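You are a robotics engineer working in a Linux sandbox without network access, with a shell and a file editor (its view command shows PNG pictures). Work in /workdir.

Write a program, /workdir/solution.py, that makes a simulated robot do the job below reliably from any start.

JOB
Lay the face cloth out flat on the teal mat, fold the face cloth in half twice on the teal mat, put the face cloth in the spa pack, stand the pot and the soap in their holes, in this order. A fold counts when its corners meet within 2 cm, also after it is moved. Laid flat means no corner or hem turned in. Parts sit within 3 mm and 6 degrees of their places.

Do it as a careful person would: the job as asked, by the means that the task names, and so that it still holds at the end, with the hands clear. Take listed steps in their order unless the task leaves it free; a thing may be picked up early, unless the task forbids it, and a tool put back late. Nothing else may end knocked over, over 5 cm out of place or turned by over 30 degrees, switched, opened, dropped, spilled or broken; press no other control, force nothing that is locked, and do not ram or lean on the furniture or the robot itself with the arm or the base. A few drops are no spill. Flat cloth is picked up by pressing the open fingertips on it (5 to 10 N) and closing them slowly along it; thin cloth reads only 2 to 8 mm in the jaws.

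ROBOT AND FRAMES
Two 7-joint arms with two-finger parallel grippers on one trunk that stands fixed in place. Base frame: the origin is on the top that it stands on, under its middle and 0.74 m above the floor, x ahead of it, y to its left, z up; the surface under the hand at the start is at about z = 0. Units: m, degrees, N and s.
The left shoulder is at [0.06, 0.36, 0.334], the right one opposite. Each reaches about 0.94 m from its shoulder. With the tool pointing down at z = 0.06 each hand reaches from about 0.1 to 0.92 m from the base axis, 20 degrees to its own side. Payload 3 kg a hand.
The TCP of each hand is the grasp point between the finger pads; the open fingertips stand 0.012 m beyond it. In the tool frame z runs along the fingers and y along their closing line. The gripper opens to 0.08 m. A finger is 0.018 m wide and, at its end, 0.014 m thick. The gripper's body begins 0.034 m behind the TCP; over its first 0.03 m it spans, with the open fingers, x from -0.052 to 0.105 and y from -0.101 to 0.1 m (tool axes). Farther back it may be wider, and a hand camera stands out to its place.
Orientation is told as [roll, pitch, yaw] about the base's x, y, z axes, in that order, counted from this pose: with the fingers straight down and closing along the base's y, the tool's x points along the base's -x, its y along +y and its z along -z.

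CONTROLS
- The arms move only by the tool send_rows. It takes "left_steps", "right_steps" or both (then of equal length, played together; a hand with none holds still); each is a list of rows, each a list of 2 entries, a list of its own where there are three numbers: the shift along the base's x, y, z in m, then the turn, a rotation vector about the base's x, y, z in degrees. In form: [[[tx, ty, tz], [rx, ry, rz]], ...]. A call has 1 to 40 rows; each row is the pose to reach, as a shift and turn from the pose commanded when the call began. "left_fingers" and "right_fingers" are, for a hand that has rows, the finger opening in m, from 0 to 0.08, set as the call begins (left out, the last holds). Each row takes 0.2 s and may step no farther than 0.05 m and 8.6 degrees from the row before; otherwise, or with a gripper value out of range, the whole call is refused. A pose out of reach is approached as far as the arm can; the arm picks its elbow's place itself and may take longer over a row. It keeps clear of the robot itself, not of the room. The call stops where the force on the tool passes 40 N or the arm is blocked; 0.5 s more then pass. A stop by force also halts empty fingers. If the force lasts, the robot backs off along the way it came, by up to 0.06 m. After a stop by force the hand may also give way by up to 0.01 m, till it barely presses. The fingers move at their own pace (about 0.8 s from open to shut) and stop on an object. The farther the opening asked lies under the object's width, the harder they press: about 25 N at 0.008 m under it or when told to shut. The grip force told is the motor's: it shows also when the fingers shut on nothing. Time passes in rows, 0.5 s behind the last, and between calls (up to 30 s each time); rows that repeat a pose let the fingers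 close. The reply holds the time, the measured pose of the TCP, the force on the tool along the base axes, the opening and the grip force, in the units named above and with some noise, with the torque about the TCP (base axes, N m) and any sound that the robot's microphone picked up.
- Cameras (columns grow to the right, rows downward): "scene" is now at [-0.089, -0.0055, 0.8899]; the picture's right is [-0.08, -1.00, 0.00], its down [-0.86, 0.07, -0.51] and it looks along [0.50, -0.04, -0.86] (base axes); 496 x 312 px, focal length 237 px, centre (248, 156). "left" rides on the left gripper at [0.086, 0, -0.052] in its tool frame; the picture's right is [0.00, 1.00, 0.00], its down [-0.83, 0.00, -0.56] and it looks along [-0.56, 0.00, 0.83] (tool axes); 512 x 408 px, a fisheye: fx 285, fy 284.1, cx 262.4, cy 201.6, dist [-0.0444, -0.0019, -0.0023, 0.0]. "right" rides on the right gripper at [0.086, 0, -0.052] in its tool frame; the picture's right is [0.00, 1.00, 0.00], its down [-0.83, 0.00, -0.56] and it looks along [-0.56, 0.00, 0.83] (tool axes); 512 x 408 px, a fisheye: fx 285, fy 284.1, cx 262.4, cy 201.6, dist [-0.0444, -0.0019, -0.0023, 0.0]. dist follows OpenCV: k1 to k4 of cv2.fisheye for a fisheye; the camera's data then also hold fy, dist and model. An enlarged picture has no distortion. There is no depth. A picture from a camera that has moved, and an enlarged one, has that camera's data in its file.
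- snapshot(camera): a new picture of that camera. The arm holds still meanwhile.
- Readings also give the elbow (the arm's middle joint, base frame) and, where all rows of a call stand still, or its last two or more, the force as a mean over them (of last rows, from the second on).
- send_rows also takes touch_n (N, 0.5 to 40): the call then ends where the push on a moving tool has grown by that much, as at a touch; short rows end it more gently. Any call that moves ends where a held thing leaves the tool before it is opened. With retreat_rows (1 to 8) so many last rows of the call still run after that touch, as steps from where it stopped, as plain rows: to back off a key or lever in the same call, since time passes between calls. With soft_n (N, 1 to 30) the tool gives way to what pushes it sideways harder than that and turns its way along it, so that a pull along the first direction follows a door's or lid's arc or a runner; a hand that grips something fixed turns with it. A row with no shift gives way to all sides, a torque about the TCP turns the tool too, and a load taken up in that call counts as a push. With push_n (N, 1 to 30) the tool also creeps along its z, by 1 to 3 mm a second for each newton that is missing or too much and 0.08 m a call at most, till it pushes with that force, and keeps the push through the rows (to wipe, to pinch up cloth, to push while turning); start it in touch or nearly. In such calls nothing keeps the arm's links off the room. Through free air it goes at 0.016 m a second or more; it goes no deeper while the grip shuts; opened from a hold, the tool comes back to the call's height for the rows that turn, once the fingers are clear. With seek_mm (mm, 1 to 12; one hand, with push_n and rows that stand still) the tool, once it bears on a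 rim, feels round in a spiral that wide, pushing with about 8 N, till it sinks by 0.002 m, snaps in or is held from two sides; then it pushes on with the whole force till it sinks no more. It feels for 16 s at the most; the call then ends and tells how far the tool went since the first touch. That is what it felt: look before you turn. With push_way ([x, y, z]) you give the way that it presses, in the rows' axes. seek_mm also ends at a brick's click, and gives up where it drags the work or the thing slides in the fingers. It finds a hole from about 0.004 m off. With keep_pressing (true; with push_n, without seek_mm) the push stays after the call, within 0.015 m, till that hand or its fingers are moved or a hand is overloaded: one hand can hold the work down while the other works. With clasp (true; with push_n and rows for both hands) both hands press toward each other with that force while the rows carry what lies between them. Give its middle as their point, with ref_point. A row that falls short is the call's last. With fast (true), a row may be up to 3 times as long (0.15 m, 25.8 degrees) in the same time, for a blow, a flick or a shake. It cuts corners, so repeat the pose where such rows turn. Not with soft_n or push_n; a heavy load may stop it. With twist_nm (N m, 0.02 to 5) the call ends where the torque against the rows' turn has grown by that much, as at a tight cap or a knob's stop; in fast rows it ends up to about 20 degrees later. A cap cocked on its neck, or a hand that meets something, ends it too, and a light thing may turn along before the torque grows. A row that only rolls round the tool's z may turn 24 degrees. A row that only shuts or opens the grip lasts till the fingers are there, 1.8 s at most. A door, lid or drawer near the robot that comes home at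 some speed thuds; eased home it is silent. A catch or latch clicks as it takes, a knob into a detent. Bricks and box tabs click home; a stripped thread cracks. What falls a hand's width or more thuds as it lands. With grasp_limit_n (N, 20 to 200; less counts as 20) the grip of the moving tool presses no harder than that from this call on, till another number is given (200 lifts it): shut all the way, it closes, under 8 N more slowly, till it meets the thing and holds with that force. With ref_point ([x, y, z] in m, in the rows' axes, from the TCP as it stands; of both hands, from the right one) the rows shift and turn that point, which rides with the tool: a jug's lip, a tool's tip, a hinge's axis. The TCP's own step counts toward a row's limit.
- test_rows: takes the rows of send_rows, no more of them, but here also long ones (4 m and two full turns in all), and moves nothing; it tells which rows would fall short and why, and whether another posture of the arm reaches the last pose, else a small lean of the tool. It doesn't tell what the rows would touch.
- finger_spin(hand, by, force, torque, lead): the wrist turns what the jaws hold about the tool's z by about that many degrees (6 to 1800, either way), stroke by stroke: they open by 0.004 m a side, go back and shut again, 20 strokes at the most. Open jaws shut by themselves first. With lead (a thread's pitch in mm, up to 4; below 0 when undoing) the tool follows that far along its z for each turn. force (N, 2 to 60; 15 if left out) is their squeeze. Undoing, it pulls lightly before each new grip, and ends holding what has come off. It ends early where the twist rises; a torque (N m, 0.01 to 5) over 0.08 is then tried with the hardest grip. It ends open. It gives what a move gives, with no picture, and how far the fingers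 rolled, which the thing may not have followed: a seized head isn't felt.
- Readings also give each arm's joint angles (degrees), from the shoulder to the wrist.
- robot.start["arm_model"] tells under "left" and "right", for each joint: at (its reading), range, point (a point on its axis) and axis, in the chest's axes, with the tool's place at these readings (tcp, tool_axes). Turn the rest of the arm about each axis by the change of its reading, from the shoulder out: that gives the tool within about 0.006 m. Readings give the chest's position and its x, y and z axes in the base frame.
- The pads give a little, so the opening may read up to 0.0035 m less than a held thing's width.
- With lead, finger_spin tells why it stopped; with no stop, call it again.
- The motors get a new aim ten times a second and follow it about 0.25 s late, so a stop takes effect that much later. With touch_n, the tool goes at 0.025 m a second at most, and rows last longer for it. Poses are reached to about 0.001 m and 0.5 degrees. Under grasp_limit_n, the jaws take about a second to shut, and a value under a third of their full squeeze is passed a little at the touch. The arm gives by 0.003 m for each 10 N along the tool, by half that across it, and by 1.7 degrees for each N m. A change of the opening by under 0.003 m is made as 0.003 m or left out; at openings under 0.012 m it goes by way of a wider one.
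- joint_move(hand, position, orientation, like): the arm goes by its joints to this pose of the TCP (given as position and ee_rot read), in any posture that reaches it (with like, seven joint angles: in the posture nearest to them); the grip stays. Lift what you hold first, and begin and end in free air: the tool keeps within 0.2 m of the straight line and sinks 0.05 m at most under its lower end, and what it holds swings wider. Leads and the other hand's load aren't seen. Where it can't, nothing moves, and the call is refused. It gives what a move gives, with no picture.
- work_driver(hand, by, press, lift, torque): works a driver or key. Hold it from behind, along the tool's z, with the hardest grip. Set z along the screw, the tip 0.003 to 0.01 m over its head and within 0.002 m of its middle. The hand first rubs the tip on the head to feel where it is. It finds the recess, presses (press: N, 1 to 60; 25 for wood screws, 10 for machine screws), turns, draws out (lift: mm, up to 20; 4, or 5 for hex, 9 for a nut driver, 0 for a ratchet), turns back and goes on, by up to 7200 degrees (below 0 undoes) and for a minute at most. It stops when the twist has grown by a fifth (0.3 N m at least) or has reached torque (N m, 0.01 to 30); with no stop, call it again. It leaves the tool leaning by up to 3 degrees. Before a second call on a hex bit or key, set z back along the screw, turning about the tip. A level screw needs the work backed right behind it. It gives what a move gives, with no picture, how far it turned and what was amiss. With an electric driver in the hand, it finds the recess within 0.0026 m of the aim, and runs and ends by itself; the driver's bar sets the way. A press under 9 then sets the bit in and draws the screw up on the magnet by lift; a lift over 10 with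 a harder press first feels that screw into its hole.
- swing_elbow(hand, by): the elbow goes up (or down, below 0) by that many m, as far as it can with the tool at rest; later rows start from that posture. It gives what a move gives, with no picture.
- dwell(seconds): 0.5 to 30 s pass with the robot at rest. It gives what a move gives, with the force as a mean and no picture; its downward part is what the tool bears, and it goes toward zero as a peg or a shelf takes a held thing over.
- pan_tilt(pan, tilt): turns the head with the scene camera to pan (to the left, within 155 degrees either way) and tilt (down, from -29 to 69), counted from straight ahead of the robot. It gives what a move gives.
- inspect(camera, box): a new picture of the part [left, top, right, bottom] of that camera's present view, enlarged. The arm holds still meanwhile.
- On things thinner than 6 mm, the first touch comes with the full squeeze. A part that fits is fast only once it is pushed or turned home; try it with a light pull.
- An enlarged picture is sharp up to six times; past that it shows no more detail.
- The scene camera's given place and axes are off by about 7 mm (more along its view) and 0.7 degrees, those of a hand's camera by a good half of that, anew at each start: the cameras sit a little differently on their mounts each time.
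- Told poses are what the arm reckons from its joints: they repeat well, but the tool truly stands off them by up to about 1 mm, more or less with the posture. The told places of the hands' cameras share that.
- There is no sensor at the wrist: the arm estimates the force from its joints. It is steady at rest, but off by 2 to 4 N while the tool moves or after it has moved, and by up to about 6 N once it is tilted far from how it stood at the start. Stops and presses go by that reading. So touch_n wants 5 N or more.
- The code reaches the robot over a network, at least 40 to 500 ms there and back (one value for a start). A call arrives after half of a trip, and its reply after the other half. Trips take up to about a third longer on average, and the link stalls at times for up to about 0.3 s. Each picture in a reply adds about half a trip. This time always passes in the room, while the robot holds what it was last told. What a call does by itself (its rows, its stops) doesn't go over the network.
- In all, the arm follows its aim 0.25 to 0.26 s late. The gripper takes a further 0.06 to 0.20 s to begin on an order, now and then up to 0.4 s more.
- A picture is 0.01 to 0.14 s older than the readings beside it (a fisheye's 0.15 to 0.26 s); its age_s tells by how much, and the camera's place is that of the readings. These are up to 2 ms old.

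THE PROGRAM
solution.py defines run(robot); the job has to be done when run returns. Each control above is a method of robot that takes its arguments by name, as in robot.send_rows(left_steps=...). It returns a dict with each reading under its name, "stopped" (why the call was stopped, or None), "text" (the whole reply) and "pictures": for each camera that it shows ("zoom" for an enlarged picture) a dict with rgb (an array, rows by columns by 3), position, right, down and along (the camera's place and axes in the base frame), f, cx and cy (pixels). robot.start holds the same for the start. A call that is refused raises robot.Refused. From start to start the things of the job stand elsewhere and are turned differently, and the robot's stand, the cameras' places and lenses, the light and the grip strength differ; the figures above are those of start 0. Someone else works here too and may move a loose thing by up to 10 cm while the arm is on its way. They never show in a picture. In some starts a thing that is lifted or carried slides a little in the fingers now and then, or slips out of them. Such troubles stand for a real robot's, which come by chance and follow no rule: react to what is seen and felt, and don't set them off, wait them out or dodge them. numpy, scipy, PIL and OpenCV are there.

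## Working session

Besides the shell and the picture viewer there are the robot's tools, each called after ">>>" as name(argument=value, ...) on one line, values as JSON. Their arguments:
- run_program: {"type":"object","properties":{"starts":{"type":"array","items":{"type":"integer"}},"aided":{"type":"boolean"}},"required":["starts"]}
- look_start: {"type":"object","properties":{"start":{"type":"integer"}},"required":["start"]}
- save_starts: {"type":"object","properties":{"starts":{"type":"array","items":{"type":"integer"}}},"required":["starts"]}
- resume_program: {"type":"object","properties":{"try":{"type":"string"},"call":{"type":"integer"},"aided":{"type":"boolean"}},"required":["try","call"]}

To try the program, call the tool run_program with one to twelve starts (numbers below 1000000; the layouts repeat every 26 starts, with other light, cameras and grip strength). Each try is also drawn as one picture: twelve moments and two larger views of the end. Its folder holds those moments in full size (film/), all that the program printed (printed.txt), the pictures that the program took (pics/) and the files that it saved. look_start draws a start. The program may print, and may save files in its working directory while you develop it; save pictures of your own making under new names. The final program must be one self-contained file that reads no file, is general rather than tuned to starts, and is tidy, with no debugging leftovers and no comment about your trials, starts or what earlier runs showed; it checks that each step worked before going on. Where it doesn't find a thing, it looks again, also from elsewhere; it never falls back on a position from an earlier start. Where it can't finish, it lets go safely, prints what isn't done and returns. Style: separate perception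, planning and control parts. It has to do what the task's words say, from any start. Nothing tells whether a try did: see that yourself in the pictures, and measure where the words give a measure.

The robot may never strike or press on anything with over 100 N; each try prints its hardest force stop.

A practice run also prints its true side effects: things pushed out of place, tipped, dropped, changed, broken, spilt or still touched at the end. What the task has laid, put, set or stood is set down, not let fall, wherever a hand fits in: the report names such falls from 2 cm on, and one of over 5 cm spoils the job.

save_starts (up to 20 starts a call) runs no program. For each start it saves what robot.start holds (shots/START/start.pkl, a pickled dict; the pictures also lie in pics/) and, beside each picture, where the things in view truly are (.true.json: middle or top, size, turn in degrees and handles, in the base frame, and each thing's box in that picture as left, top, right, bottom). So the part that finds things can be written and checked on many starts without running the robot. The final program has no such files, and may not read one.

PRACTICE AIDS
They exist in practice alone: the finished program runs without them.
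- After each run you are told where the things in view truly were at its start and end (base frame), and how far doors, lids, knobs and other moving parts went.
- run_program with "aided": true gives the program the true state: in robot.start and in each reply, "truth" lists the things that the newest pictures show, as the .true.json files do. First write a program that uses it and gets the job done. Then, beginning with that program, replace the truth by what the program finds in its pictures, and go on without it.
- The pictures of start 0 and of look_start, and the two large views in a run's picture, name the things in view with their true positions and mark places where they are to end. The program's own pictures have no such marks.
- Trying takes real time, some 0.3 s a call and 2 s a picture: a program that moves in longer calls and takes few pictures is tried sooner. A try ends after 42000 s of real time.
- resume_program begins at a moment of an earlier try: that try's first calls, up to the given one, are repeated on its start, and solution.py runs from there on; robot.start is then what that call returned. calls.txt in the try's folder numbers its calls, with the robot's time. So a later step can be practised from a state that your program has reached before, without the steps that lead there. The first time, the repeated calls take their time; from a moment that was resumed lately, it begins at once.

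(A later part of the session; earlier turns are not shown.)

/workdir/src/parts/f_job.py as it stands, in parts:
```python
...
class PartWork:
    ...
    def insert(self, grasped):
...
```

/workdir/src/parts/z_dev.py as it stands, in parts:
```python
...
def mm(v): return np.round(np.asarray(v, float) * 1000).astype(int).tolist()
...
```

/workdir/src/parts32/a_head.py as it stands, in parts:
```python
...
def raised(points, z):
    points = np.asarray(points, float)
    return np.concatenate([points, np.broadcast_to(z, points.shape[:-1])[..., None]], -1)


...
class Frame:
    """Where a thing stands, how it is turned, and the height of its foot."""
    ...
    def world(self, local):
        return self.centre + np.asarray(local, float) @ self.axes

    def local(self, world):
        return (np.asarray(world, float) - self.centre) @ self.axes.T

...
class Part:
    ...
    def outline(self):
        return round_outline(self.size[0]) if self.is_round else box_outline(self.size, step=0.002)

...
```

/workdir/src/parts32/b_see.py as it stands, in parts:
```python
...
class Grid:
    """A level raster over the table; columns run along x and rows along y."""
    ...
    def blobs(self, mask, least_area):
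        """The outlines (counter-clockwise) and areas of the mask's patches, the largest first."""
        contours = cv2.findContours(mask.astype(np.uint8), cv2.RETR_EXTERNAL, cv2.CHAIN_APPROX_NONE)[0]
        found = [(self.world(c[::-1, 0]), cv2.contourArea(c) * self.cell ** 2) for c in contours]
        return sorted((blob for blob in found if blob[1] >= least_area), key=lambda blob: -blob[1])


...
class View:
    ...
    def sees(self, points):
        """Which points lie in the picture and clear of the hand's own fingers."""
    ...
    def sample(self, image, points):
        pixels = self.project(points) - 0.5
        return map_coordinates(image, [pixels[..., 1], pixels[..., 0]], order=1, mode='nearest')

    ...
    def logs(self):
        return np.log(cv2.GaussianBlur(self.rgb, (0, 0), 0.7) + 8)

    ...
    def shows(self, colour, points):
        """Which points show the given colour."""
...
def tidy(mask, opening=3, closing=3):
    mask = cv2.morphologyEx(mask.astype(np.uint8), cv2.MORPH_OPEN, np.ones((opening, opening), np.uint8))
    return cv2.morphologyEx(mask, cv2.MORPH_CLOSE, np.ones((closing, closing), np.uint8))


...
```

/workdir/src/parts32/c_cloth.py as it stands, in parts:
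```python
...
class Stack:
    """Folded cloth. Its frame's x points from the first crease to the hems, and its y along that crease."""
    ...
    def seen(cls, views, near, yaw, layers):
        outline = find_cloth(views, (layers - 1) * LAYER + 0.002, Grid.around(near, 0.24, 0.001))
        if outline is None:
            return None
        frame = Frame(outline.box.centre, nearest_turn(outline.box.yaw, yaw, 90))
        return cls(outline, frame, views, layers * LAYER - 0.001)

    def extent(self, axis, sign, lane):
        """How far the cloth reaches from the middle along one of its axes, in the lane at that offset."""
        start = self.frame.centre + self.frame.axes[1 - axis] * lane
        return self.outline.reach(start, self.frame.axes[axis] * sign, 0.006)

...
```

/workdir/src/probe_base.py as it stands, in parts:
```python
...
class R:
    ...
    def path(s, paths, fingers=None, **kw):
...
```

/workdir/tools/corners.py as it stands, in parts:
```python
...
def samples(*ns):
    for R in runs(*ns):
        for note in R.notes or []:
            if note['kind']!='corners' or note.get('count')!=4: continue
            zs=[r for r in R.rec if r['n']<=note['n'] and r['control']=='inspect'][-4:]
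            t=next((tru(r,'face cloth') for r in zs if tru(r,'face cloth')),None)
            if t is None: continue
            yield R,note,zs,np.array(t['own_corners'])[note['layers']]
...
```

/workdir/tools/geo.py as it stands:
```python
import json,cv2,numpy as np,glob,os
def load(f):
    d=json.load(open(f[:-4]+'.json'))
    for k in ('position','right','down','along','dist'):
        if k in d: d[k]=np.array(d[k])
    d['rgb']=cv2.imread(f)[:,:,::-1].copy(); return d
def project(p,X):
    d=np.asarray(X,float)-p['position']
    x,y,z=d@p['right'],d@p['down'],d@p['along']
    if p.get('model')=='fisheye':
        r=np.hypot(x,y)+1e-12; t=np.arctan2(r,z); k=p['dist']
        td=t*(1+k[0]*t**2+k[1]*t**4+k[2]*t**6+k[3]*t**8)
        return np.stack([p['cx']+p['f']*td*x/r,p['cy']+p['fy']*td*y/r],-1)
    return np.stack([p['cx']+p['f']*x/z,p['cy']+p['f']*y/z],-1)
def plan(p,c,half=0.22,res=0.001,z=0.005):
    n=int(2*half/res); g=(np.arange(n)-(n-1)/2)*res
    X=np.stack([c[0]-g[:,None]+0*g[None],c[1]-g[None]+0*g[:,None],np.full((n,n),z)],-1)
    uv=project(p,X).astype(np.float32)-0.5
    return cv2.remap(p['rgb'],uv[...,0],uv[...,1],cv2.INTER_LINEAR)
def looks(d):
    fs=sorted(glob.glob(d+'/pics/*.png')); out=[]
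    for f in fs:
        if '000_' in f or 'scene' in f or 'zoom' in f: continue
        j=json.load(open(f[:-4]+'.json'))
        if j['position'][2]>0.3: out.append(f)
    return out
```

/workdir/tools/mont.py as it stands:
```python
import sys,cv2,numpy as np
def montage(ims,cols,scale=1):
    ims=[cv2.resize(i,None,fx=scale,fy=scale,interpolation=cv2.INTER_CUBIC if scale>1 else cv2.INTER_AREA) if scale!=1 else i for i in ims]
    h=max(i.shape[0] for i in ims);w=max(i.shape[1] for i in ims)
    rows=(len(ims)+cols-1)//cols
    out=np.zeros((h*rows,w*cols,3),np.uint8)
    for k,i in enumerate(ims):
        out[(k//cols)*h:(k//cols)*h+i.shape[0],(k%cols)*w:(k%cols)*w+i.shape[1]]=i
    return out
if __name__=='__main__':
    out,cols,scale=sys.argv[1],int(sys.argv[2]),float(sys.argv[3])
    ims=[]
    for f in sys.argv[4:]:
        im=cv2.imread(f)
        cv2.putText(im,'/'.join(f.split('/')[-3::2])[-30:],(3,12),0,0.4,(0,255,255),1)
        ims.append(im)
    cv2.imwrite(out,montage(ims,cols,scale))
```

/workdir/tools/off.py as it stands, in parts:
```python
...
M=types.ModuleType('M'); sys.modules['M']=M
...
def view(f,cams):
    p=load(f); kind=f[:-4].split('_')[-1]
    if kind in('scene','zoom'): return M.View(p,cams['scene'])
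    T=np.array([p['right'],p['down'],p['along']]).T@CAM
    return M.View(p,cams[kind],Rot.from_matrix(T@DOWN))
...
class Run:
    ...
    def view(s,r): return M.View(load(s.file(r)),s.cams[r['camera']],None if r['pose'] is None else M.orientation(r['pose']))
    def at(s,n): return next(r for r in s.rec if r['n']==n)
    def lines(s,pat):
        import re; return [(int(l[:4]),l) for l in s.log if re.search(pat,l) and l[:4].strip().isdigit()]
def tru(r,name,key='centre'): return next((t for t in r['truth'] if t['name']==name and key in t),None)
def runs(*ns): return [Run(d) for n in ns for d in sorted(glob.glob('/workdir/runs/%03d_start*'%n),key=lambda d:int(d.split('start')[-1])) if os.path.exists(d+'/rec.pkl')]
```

View /workdir/view/m.png

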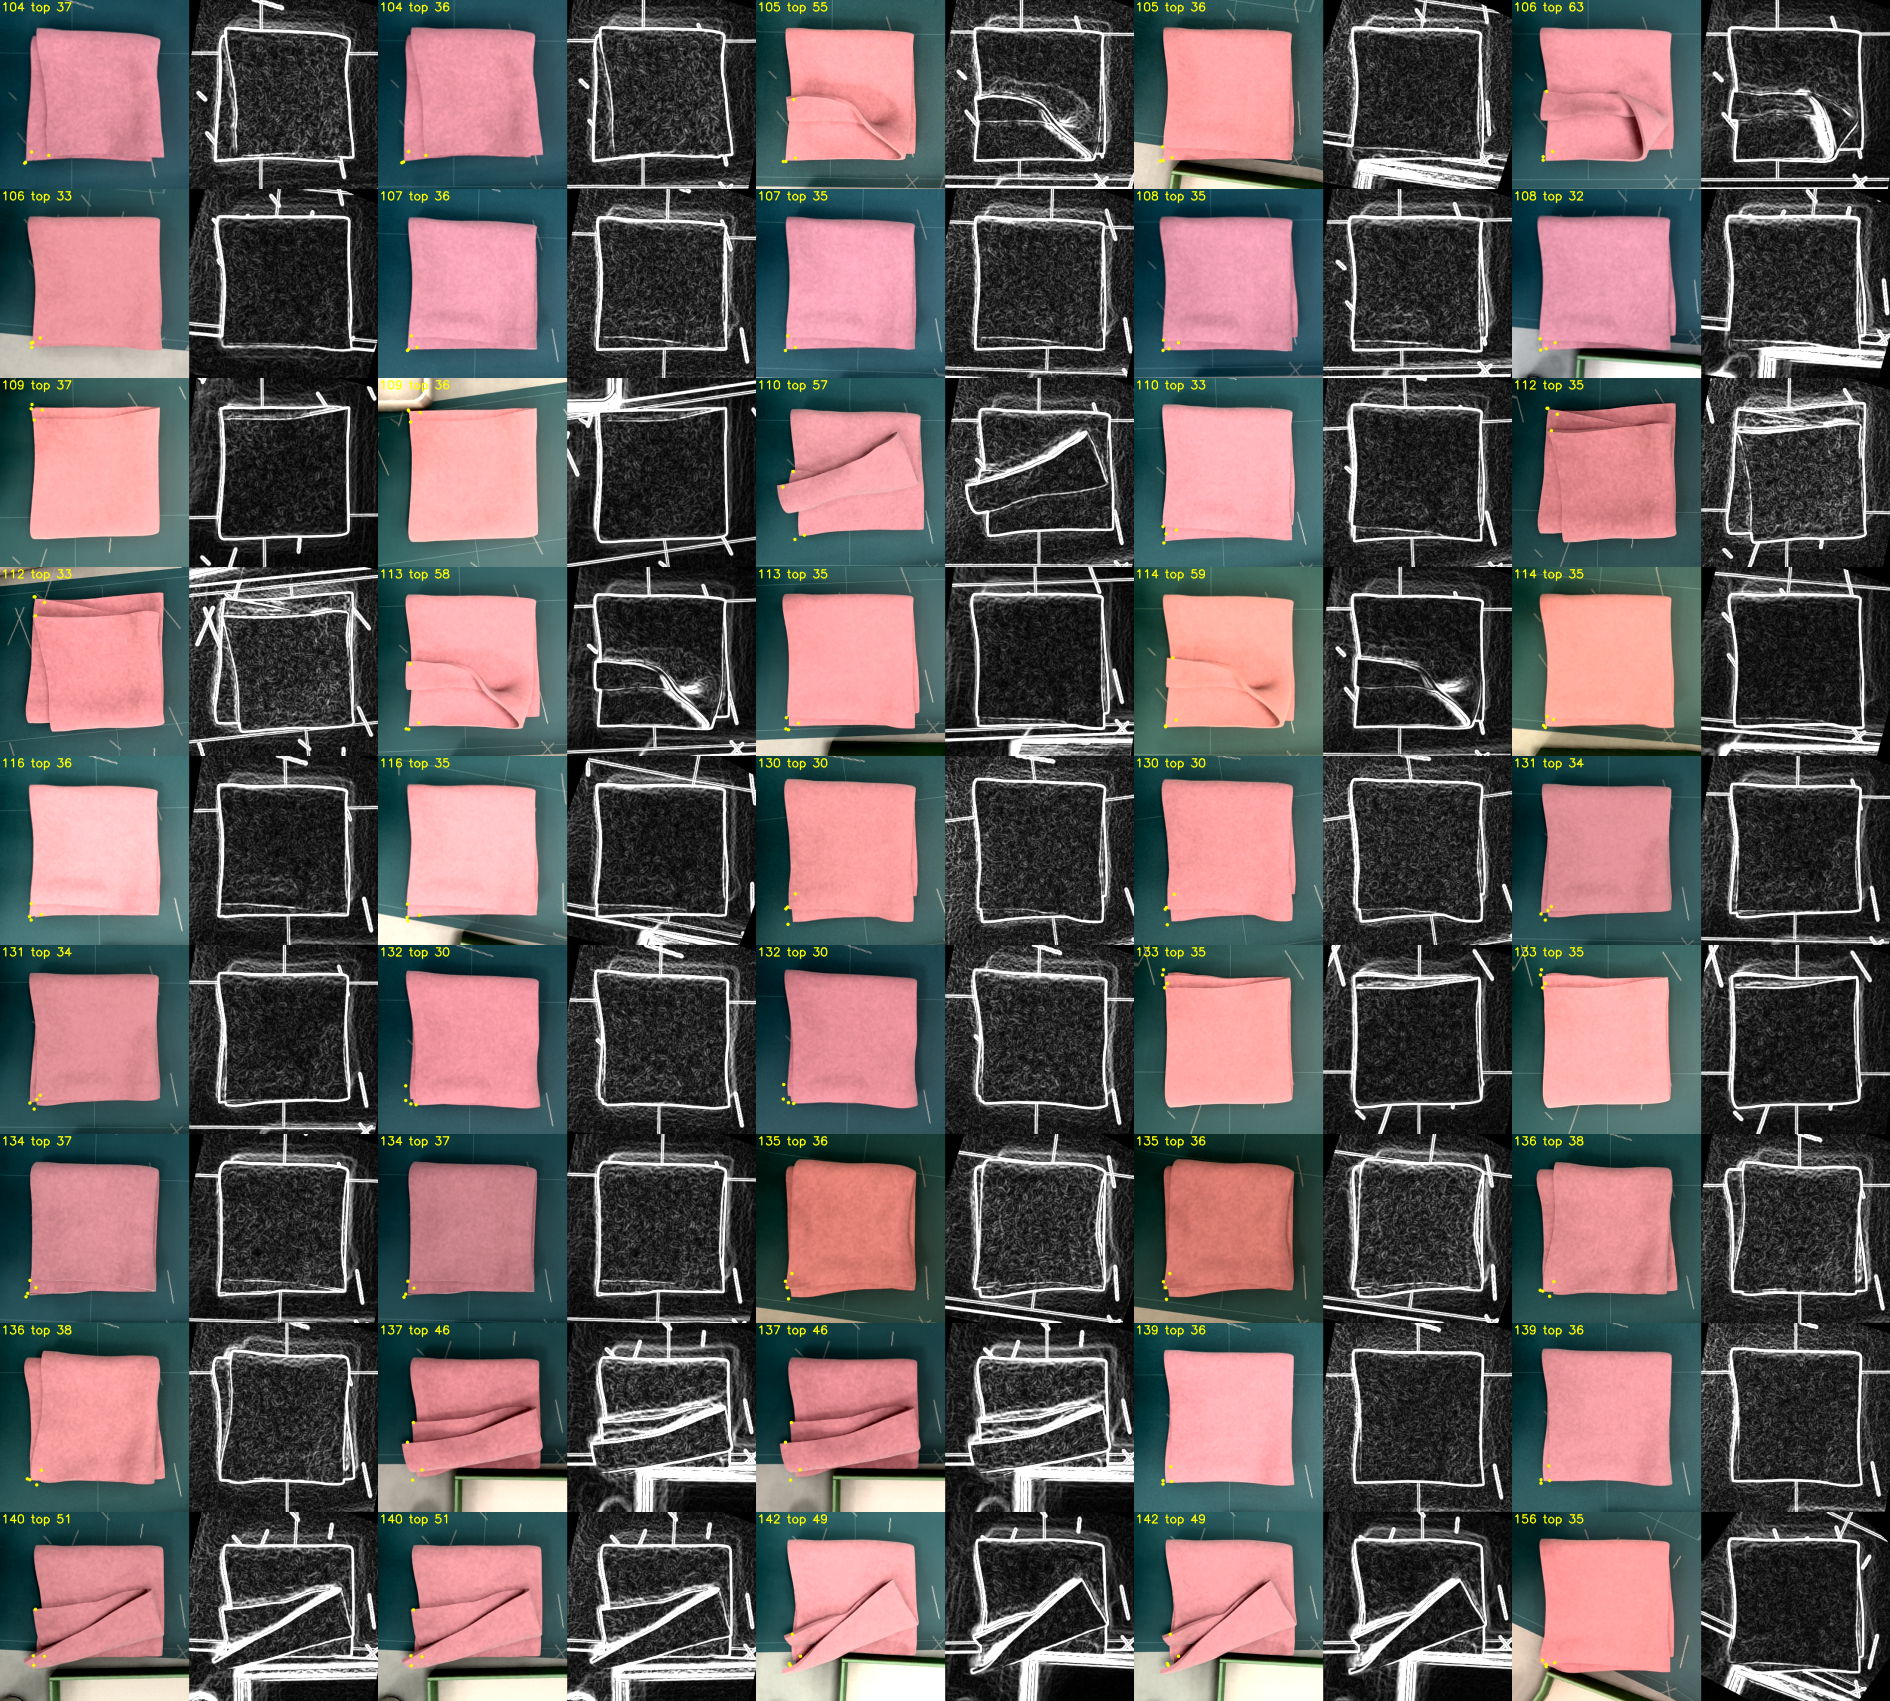

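```bash
cd /workdir; cat > /tmp/c2.py <<'EOF'
import sys; sys.path.insert(0,'/workdir/tools')
from off import *
from scipy.ndimage import gaussian_gradient_magnitude as ggm
out=[]
for R in runs(31,32,34,35):
    for n,l in R.lines(r'stack [45] '):
        r=R.at(n); z=[x for x in R.rec if x['n']==n+1 and x['control']=='inspect']; t=tru(r,'face cloth')
        if not z or not t: continue
        layers=int(l.split()[3]); v=R.view(r); c=np.array(t['centre'][:2]); s=M.Stack.seen([v],c,0,layers); q=np.array(t['own_corners'])
        S=max(np.linalg.norm(a-b) for a in q[:,:2] for b in q[:,:2])
        g=M.Grid((-.05,.05),(-.05,.05),0.0005); pts=M.raised(s.frame.world(g.xy),s.top); res=[]
        for w in (R.view(z[0]),v):
            e=ggm(w.sample(w.logs[...,1],pts),1.5)*4*w.sees(pts); res+=[np.percentile(e,99),np.percentile(e,99.7)]
        out.append((res[0],'%s %3d L%d top %2d S %3d  zoom %.3f %.3f  plain %.3f %.3f size %s'%(R.d.split('/')[-1][:3],R.start,layers,t['top_z']*1000,S*1000,*res,np.round(s.outline.size*1000))))
o=[l for _,l in sorted(out)]; print(len(o)); print('\n'.join(o[::8][:8]+o[64:]))
EOF
python3 /tmp/c2.py; grep -h -B1 -A3 "VAR uncurl" runs/032_start*/log.txt | cut -c1-170
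```

```text
160
031  90 L4 top 30 S  22  zoom 0.023 0.026  plain 0.019 0.022 size [160. 153.]
031  83 L4 top 36 S  24  zoom 0.026 0.029  plain 0.020 0.023 size [162. 160.]
032 106 L4 top 33 S  14  zoom 0.029 0.033  plain 0.024 0.027 size [158. 156.]
035 161 L4 top 32 S  11  zoom 0.031 0.036  plain 0.026 0.032 size [159. 152.]
035 161 L5 top 43 S  17  zoom 0.034 0.041  plain 0.031 0.039 size [161. 145.]
031  90 L4 top 56 S  23  zoom 0.036 0.059  plain 0.046 0.057 size [158. 155.]
031  90 L4 top 56 S  23  zoom 0.037 0.058  plain 0.042 0.057 size [157. 154.]
034 130 L4 top 30 S  36  zoom 0.039 0.044  plain 0.035 0.040 size [166. 157.]
032 107 L4 top 35 S  17  zoom 0.040 0.046  plain 0.033 0.039 size [154. 153.]
034 132 L4 top 30 S  25  zoom 0.040 0.046  plain 0.038 0.044 size [162. 155.]
034 130 L5 top 43 S  35  zoom 0.041 0.049  plain 0.040 0.048 size [160. 154.]
031  84 L4 top 36 S  18  zoom 0.041 0.046  plain 0.036 0.041 size [164. 153.]
031  84 L4 top 37 S  29  zoom 0.042 0.047  plain 0.037 0.041 size [159. 153.]
032 107 L4 top 36 S  17  zoom 0.042 0.048  plain 0.037 0.044 size [154. 151.]
031  83 L4 top 37 S  28  zoom 0.042 0.072  plain 0.061 0.089 size [167. 156.]
032 108 L4 top 35 S  20  zoom 0.042 0.052  plain 0.032 0.038 size [162. 156.]
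031  84 L4 top 37 S  29  zoom 0.042 0.049  plain 0.039 0.045 size [161. 153.]
035 168 L5 top 46 S  20  zoom 0.042 0.048  plain 0.031 0.035 size [156. 151.]
031  84 L4 top 36 S  18  zoom 0.043 0.050  plain 0.036 0.041 size [163. 153.]
032 104 L4 top 37 S  29  zoom 0.043 0.049  plain 0.037 0.042 size [161. 155.]
031  83 L5 top 58 S  24  zoom 0.043 0.060  plain 0.071 0.090 size [156. 142.]
034 136 L4 top 38 S  18  zoom 0.043 0.049  plain 0.039 0.043 size [164. 154.]
031  88 L4 top 44 S  25  zoom 0.043 0.103  plain 0.063 0.121 size [162. 158.]
034 136 L4 top 38 S  18  zoom 0.043 0.049  plain 0.040 0.046 size [164. 155.]
031  82 L4 top 41 S  23  zoom 0.043 0.049  plain 0.043 0.048 size [161. 158.]
032 107 L5 top 43 S  19  zoom 0.043 0.049  plain 0.039 0.045 size [156. 143.]
032 105 L5 top 45 S  19  zoom 0.044 0.050  plain 0.047 0.053 size [150. 147.]
031  79 L4 top 41 S  27  zoom 0.044 0.052  plain 0.042 0.049 size [164. 161.]
034 136 L5 top 42 S  38  zoom 0.044 0.052  plain 0.039 0.047 size [166. 148.]
034 134 L5 top 42 S  29  zoom 0.045 0.053  plain 0.048 0.055 size [151. 146.]
032 104 L4 top 36 S  29  zoom 0.045 0.050  plain 0.037 0.042 size [162. 155.]
032 112 L4 top 33 S  22  zoom 0.045 0.052  plain 0.043 0.048 size [162. 161.]
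031  88 L4 top 44 S  25  zoom 0.045 0.096  plain 0.064 0.128 size [162. 158.]
035 160 L4 top 34 S  17  zoom 0.046 0.052  plain 0.042 0.049 size [160. 157.]
032 104 L5 top 45 S  31  zoom 0.046 0.054  plain 0.040 0.045 size [158. 148.]
035 160 L5 top 41 S  21  zoom 0.046 0.052  plain 0.046 0.052 size [155. 152.]
031  79 L4 top 41 S  27  zoom 0.046 0.054  plain 0.044 0.052 size [164. 160.]
031  88 L5 top 56 S  37  zoom 0.046 0.072  plain 0.060 0.110 size [153. 139.]
031  87 L5 top 53 S  29  zoom 0.046 0.063  plain 0.064 0.096 size [155. 146.]
031  90 L5 top 56 S  24  zoom 0.047 0.064  plain 0.067 0.093 size [163. 121.]
034 135 L4 top 36 S  30  zoom 0.047 0.053  plain 0.038 0.044 size [160. 153.]
031  82 L4 top 41 S  23  zoom 0.047 0.053  plain 0.043 0.049 size [162. 157.]
035 160 L4 top 34 S  17  zoom 0.047 0.054  plain 0.045 0.052 size [160. 156.]
034 135 L4 top 36 S  30  zoom 0.047 0.053  plain 0.040 0.045 size [161. 152.]
034 135 L5 top 41 S  33  zoom 0.054 0.064  plain 0.050 0.057 size [152. 147.]
031  87 L5 top 51 S  24  zoom 0.055 0.090  plain 0.085 0.139 size [155. 154.]
031  88 L5 top 43 S  58  zoom 0.057 0.095  plain 0.085 0.132 size [150. 150.]
031  80 L4 top 39 S  23  zoom 0.058 0.135  plain 0.079 0.115 size [163. 155.]
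031  79 L5 top 46 S  32  zoom 0.066 0.112  plain 0.073 0.123 size [161. 157.]
031  79 L5 top 48 S  27  zoom 0.066 0.121  plain 0.108 0.174 size [168. 146.]
031  84 L5 top 50 S  28  zoom 0.070 0.117  plain 0.095 0.148 size [168. 130.]
031  87 L5 top 55 S  31  zoom 0.072 0.090  plain 0.113 0.140 size [161. 134.]
031  79 L5 top 61 S  32  zoom 0.073 0.118  plain 0.120 0.169 size [159. 141.]
031  83 L5 top 52 S  30  zoom 0.075 0.122  plain 0.097 0.136 size [164. 146.]
031  90 L5 top 63 S  26  zoom 0.076 0.103  plain 0.097 0.124 size [176. 109.]
031  87 L5 top 51 S  24  zoom 0.080 0.146  plain 0.112 0.149 size [155. 141.]
032 112 L5 top 50 S  29  zoom 0.084 0.156  plain 0.146 0.219 size [159. 154.]
031  86 L4 top 37 S  42  zoom 0.085 0.136  plain 0.086 0.153 size [164. 156.]
035 168 L4 top 49 S  14  zoom 0.087 0.106  plain 0.073 0.101 size [159. 156.]
035 168 L4 top 49 S  14  zoom 0.088 0.109  plain 0.073 0.094 size [159. 157.]
031  80 L5 top 57 S  23  zoom 0.090 0.195  plain 0.097 0.142 size [156. 135.]
031  90 L5 top 60 S  18  zoom 0.101 0.154  plain 0.125 0.155 size [168. 114.]
031  82 L5 top 50 S  28  zoom 0.106 0.143  plain 0.162 0.214 size [163. 153.]
031  80 L4 top 39 S  23  zoom 0.107 0.187  plain 0.115 0.160 size [163. 155.]
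031  88 L5 top 55 S  24  zoom 0.112 0.173  plain 0.130 0.157 size [155. 152.]
031  88 L5 top 56 S  27  zoom 0.113 0.187  plain 0.136 0.174 size [161. 148.]
031  83 L5 top 63 S  41  zoom 0.120 0.163  plain 0.106 0.174 size [167. 139.]
031  83 L5 top 56 S  33  zoom 0.121 0.178  plain 0.111 0.189 size [170. 132.]
031  81 L5 top 50 S  11  zoom 0.124 0.165  plain 0.191 0.235 size [153. 148.]
031  83 L5 top 57 S  21  zoom 0.127 0.187  plain 0.125 0.168 size [160. 136.]
031  90 L5 top 62 S  24  zoom 0.130 0.183  plain 0.132 0.172 size [159. 134.]
031  80 L5 top 64 S  25  zoom 0.133 0.227  plain 0.102 0.143 size [151. 146.]
031  84 L5 top 59 S  21  zoom 0.133 0.165  plain 0.173 0.230 size [164. 116.]
031  80 L5 top 63 S  17  zoom 0.136 0.252  plain 0.099 0.127 size [161. 126.]
031  90 L5 top 60 S  21  zoom 0.149 0.199  plain 0.149 0.202 size [166. 106.]
031  87 L5 top 59 S  25  zoom 0.149 0.204  plain 0.155 0.181 size [155. 141.]
031  82 L5 top 54 S  28  zoom 0.151 0.203  plain 0.229 0.296 size [161. 151.]
031  88 L5 top 65 S  43  zoom 0.156 0.208  plain 0.175 0.204 size [156. 144.]
032 112 L4 top 35 S  26  zoom 0.162 0.261  plain 0.190 0.243 size [162. 162.]
031  81 L5 top 66 S  16  zoom 0.175 0.226  plain 0.180 0.229 size [170. 105.]
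031  78 L4 top 45 S 204  zoom 0.186 0.248  plain 0.215 0.260 size [239. 178.]
031  90 L5 top 56 S  23  zoom 0.188 0.222  plain 0.169 0.192 size [172. 108.]
032 114 L4 top 59 S  80  zoom 0.192 0.245  plain 0.174 0.212 size [155. 154.]
031  82 L5 top 55 S  32  zoom 0.199 0.272  plain 0.289 0.371 size [158. 145.]
031  90 L5 top 62 S  41  zoom 0.200 0.226  plain 0.160 0.189 size [182. 100.]
032 105 L4 top 55 S  72  zoom 0.207 0.262  plain 0.232 0.269 size [154. 153.]
031  79 L4 top 50 S  83  zoom 0.216 0.277  plain 0.219 0.277 size [158. 149.]
031  87 L4 top 47 S  20  zoom 0.225 0.337  plain 0.199 0.278 size [161. 155.]
032 113 L4 top 58 S  76  zoom 0.225 0.290  plain 0.203 0.265 size [157. 156.]
031  81 L5 top 63 S  13  zoom 0.234 0.311  plain 0.320 0.379 size [165. 126.]
035 157 L4 top 60 S  71  zoom 0.262 0.338  plain 0.254 0.315 size [160. 155.]
035 157 L4 top 60 S  71  zoom 0.272 0.348  plain 0.256 0.315 size [160. 155.]
031  87 L4 top 47 S  20  zoom 0.316 0.558  plain 0.237 0.331 size [160. 155.]
032 106 L4 top 63 S  80  zoom 0.324 0.718  plain 0.294 0.525 size [157. 155.]
032 110 L4 top 57 S  79  zoom 0.425 0.583  plain 0.511 0.717 size [171. 147.]
035 164 L4 top 50 S  61  zoom 0.432 0.724  plain 0.366 0.515 size [160. 152.]
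035 164 L4 top 50 S  61  zoom 0.448 0.750  plain 0.397 0.555 size [160. 151.]
031  80 L4 top 51 S  72  zoom 0.556 0.764  plain 0.279 0.373 size [161. 156.]
034 137 L4 top 46 S  67  zoom 0.605 1.017  plain 0.423 0.653 size [164. 139.]
034 137 L4 top 46 S  67  zoom 0.617 1.030  plain 0.423 0.614 size [164. 139.]
034 140 L4 top 51 S  65  zoom 0.745 1.001  plain 0.365 0.421 size [163. 143.]
034 140 L4 top 51 S  65  zoom 0.769 0.995  plain 0.404 0.479 size [164. 144.]
034 142 L4 top 49 S  36  zoom 0.810 1.071  plain 0.568 0.869 size [158. 156.]
034 142 L4 top 49 S  36  zoom 0.851 1.131  plain 0.595 0.798 size [158. 156.]
 130  224.9 LAY turned  top 55 at [76, 78] x [-11, 0, 3, -9] u [-4, 0, 0, -72] z [3, 5, 16, 47] S 73
 139  231.1 VAR uncurl z 38
 142  241.5    force l z38.0 down [1.1, -1.1, -0.4] slid [-0.3, -1.6, -0.5]
 143  241.5 LAY pressed top 38 at [76, 78] x [-11, 0, 3, -2] u [-4, 0, 0, -17] z [3, 4, 14, 20] S 18
 146  244.1 LAY stroked top 38 at [76, 78] x [-11, 0, 3, -2] u [-4, 0, 0, -17] z [3, 4, 14, 20] S 18
--
 137  229.4 LAY turned  top 63 at [74, 72] x [-11, 0, 0, -4] u [-6, 0, 4, -76] z [3, 6, 14, 32] S 80
 146  234.6 VAR uncurl z 35
 149  244.0    force l z35.5 down [1.1, -1.0, 0.7] slid [-0.4, -2.1, -0.2]
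 150  244.0 LAY pressed top 34 at [70, 80] x [-10, 0, 0, -6] u [-6, 0, 5, 4] z [3, 5, 10, 18] S 15
 153  246.3 LAY stroked top 34 at [70, 80] x [-10, 0, 0, -4] u [-6, 0, 5, 0] z [3, 6, 13, 21] S 15
--
 121  220.0 LAY turned  top 57 at [64, 78] x [-11, 0, 14, 2] u [-5, 0, -61, -79] z [3, 4, 36, 29] S 79
 130  227.6 VAR uncurl z 35
 133  238.5    force l z35.4 down [-2.2, 1.9, -1.8] slid [0.4, 0.1, -3.1]
 134  238.5 LAY pressed top 33 at [64, 79] x [-11, 0, 2, 3] u [-4, 0, 11, -6] z [3, 4, 16, 19] S 20
 137  241.3 LAY stroked top 33 at [64, 79] x [-12, 0, 2, 3] u [-4, 0, 10, -7] z [3, 4, 19, 21] S 20
--
 142  254.0 LAY turned  top 58 at [74, 79] x [-12, 0, 3, -2] u [-7, 0, -1, -76] z [3, 5, 14, 37] S 76
 151  261.6 VAR uncurl z 38
 154  272.7    force l z37.2 down [2.0, -0.4, 0.2] slid [0.3, -1.2, 0.9]
 155  272.7 LAY pressed top 37 at [74, 79] x [-12, 0, 3, 2] u [-7, 0, -1, -14] z [3, 5, 13, 19] S 16
 158  275.5 LAY stroked top 37 at [74, 79] x [-12, 0, 3, 2] u [-7, 0, -1, -14] z [3, 5, 14, 19] S 16
--
 122  209.8 LAY turned  top 59 at [73, 74] x [-12, 0, 0, -8] u [-7, 0, 1, -79] z [3, 4, 16, 37] S 80
 131  216.1 VAR uncurl z 35
 134  225.8    force l z35.6 down [0.7, -1.4, 2.4] slid [2.2, -1.3, -0.3]
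 135  225.8 LAY pressed top 36 at [73, 76] x [-12, 0, -1, -6] u [-8, 0, 1, -10] z [3, 6, 12, 19] S 14
 138  228.3 LAY stroked top 37 at [73, 76] x [-12, 0, -1, -5] u [-8, 0, 1, -11] z [3, 5, 13, 21] S 14
```

```bash
cd /workdir; cat > /tmp/f.py <<'EOF'
import sys; sys.path.insert(0,'/workdir/tools')
from corners import *
from scipy.ndimage import gaussian_gradient_magnitude as ggm
U=M.unit; mm=lambda v:np.round(np.asarray(v)*1000).astype(int).tolist(); rows=[]
ext=lambda pts,a:pts[np.argmax(pts@U(a))]
dia=lambda P:max(np.linalg.norm(a-b) for a in P for b in P)
for R,note,zs,q in samples(34,35):
    side=note['hands']['left']; tip=note['tips']['left']; f=M.Frame(tip,note['yaw']); pack=note['top']>0.025; floor=0.004*pack
    g=M.Grid((-0.055,0.015),(-0.055,0.015),0.00025); P=lambda z:M.raised(f.world(g.xy*(1,side)),z)
    V=[R.view(r) for r in zs]; pts=P(floor+0.023)
    e=np.max([ggm(v.sample(v.logs[...,1],pts),1.2)*4*v.sees(pts) for v in V],0)
    B=g.blobs(M.tidy(e<0.085,9,1),0.0004); top=min(B,key=lambda b:b[0].sum(1).min())[0] if B else np.array([[-.055,-.055]])
    p4=ext(top,45)+0.0012
    sil=g.blobs(M.tidy(V[0].shows('pink',P(floor+0.012)),5,5),0.0004)[0][0]; a,b=ext(sil,25),ext(sil,65)
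    t=f.local(q[:,:2])*(1,side)
    if dia(t)>0.045: continue
    n=[n for n,l in R.lines('stack [45] ') if n<note['n']][-1]; s=M.Stack.seen([R.view(R.at(n))],note['centre'],note['yaw'],4+pack)
    w=s.extent(0,1,side*0.06)+s.extent(0,-1,side*0.06)
    print(R.start,'pack' if pack else 'mat ','true',mm(t[:,0]),mm(t[:,1]),'S',mm(dia(t)),'S234',mm(dia(t[1:])),'| seen',mm(a),mm(b),mm(p4),'S',mm(dia([a,b,p4])),'w',mm(w),'x1-x2',mm(t[0,0]-t[1,0]),'x1-max',mm(t[0,0]-t[:,0].max()))
EOF
python3 /tmp/f.py
```

```text
130 mat  true [-8, 1, 0, 2] [-32, -17, 3, -14] S 36 S234 20 | seen [-2, 4] [-2, 4] [0, -13] S 17 w 146 x1-x2 -9 x1-max -11
130 pack true [-18, -6, -7, 0] [-33, -23, 1, -20] S 35 S234 24 | seen [-6, 3] [-6, 3] [2, -19] S 23 w 144 x1-x2 -12 x1-max -19
131 mat  true [-13, -6, -1, -9] [-13, 3, -4, -8] S 17 S234 11 | seen [-1, -3] [-5, 4] [-11, -9] S 14 w 151 x1-x2 -7 x1-max -12
132 mat  true [4, 4, -2, -8] [-23, -6, -2, 0] S 25 S234 13 | seen [3, -5] [-3, 0] [-8, 1] S 12 w 150 x1-x2 0 x1-max 0
132 pack true [-9, 2, -8, -8] [-19, -4, 0, -13] S 20 S234 13 | seen [4, -3] [3, -3] [-8, -12] S 14 w 156 x1-x2 -11 x1-max -11
133 mat  true [-4, 1, 2, -1] [-13, 3, -3, -18] S 21 S234 21 | seen [1, 2] [1, 3] [-1, -18] S 21 w 147 x1-x2 -5 x1-max -6
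133 pack true [-9, 3, -2, -2] [-8, 2, -1, -18] S 21 S234 21 | seen [3, 2] [3, 2] [-3, -17] S 20 w 150 x1-x2 -13 x1-max -13
134 mat  true [-7, 4, 2, 0] [-8, 3, -1, -16] S 19 S234 19 | seen [2, 5] [2, 5] [-3, -16] S 22 w 146 x1-x2 -11 x1-max -11
134 pack true [-17, 4, -2, 1] [0, -1, -3, -23] S 29 S234 22 | seen [6, 2] [6, 2] [2, -22] S 23 w 146 x1-x2 -21 x1-max -21
135 mat  true [-8, 0, -3, -2] [-28, -19, 2, -11] S 30 S234 21 | seen [-3, 2] [-4, 3] [-4, -15] S 18 w 150 x1-x2 -7 x1-max -7
135 pack true [-9, -3, -6, -2] [-32, -22, 1, -15] S 33 S234 23 | seen [-5, 2] [-5, 2] [-2, -19] S 21 w 148 x1-x2 -6 x1-max -7
136 mat  true [-13, -8, 3, 0] [-15, 2, -5, -4] S 19 S234 13 | seen [2, -4] [-8, 3] [-1, -3] S 13 w 157 x1-x2 -5 x1-max -16
136 pack true [-31, -20, -10, 1] [-9, 1, -12, -30] S 39 S234 38 | seen [3, -29] [-18, 2] [3, -27] S 37 w 152 x1-x2 -12 x1-max -32
139 mat  true [-8, 1, 1, -9] [-18, -2, 2, -1] S 22 S234 10 | seen [1, 2] [1, 3] [-9, 1] S 10 w 149 x1-x2 -9 x1-max -9
139 pack true [-22, 4, -1, -4] [-7, 2, 1, -11] S 27 S234 15 | seen [5, 2] [5, 2] [-3, -10] S 14 w 144 x1-x2 -26 x1-max -26
142 mat  true [-20, -7, -8, -10] [-20, -12, -10, -46] S 36 S234 36 | seen [-6, -11] [-13, -3] [16, 16] S 35 w 138 x1-x2 -13 x1-max -13
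142 pack true [-14, 3, -13, -3] [-21, -30, 5, -29] S 39 S234 39 | seen [4, -29] [-13, 5] [-3, -30] S 38 w 142 x1-x2 -17 x1-max -17
156 mat  true [-19, -9, -9, -5] [-13, -9, -11, -16] S 14 S234 9 | seen [-6, -11] [-8, -7] [-9, -20] S 13 w 154 x1-x2 -10 x1-max -14
156 pack true [-10, 4, 0, -1] [-14, -12, 0, -16] S 17 S234 15 | seen [1, 2] [1, 2] [0, -15] S 17 w 149 x1-x2 -14 x1-max -14
158 mat  true [-12, -2, -1, -7] [-11, 2, 3, -9] S 18 S234 13 | seen [0, 2] [0, 3] [-8, -9] S 14 w 150 x1-x2 -11 x1-max -12
158 pack true [-17, 1, 0, 0] [-2, 2, 2, -15] S 21 S234 17 | seen [2, 2] [2, 3] [-1, -14] S 16 w 150 x1-x2 -18 x1-max -18
160 mat  true [-11, -4, -1, 0] [-12, 1, 2, -7] S 17 S234 9 | seen [0, 3] [0, 3] [0, -6] S 9 w 151 x1-x2 -7 x1-max -11
160 pack true [-15, 1, 0, 0] [0, 2, 0, -15] S 22 S234 17 | seen [2, 3] [2, 3] [0, -14] S 16 w 149 x1-x2 -16 x1-max -16
161 mat  true [0, 2, 2, -2] [-11, 0, 0, -11] S 12 S234 12 | seen [2, 1] [2, 1] [-4, -10] S 13 w 148 x1-x2 -2 x1-max -2
161 pack true [-9, 4, -8, -7] [-1, -2, 0, -16] S 18 S234 18 | seen [5, -1] [4, -1] [-7, -16] S 18 w 159 x1-x2 -12 x1-max -12
166 mat  true [-6, 2, 0, -3] [-17, -7, 0, -12] S 18 S234 12 | seen [-1, -1] [-2, 0] [-6, -14] S 14 w 149 x1-x2 -8 x1-max -8
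166 pack true [-11, 4, -2, -4] [-12, -7, 1, -13] S 16 S234 14 | seen [4, -6] [-2, 2] [-4, -13] S 15 w 148 x1-x2 -15 x1-max -15
168 mat  true [-13, -10, -7, -9] [-15, -1, -5, -14] S 14 S234 13 | seen [-8, -3] [-10, -1] [-15, -23] S 23 w 152 x1-x2 -4 x1-max -6
168 pack true [-19, 1, 1, -5] [0, 3, 1, -13] S 21 S234 17 | seen [2, 3] [2, 3] [-6, -12] S 17 w 148 x1-x2 -20 x1-max -20
```

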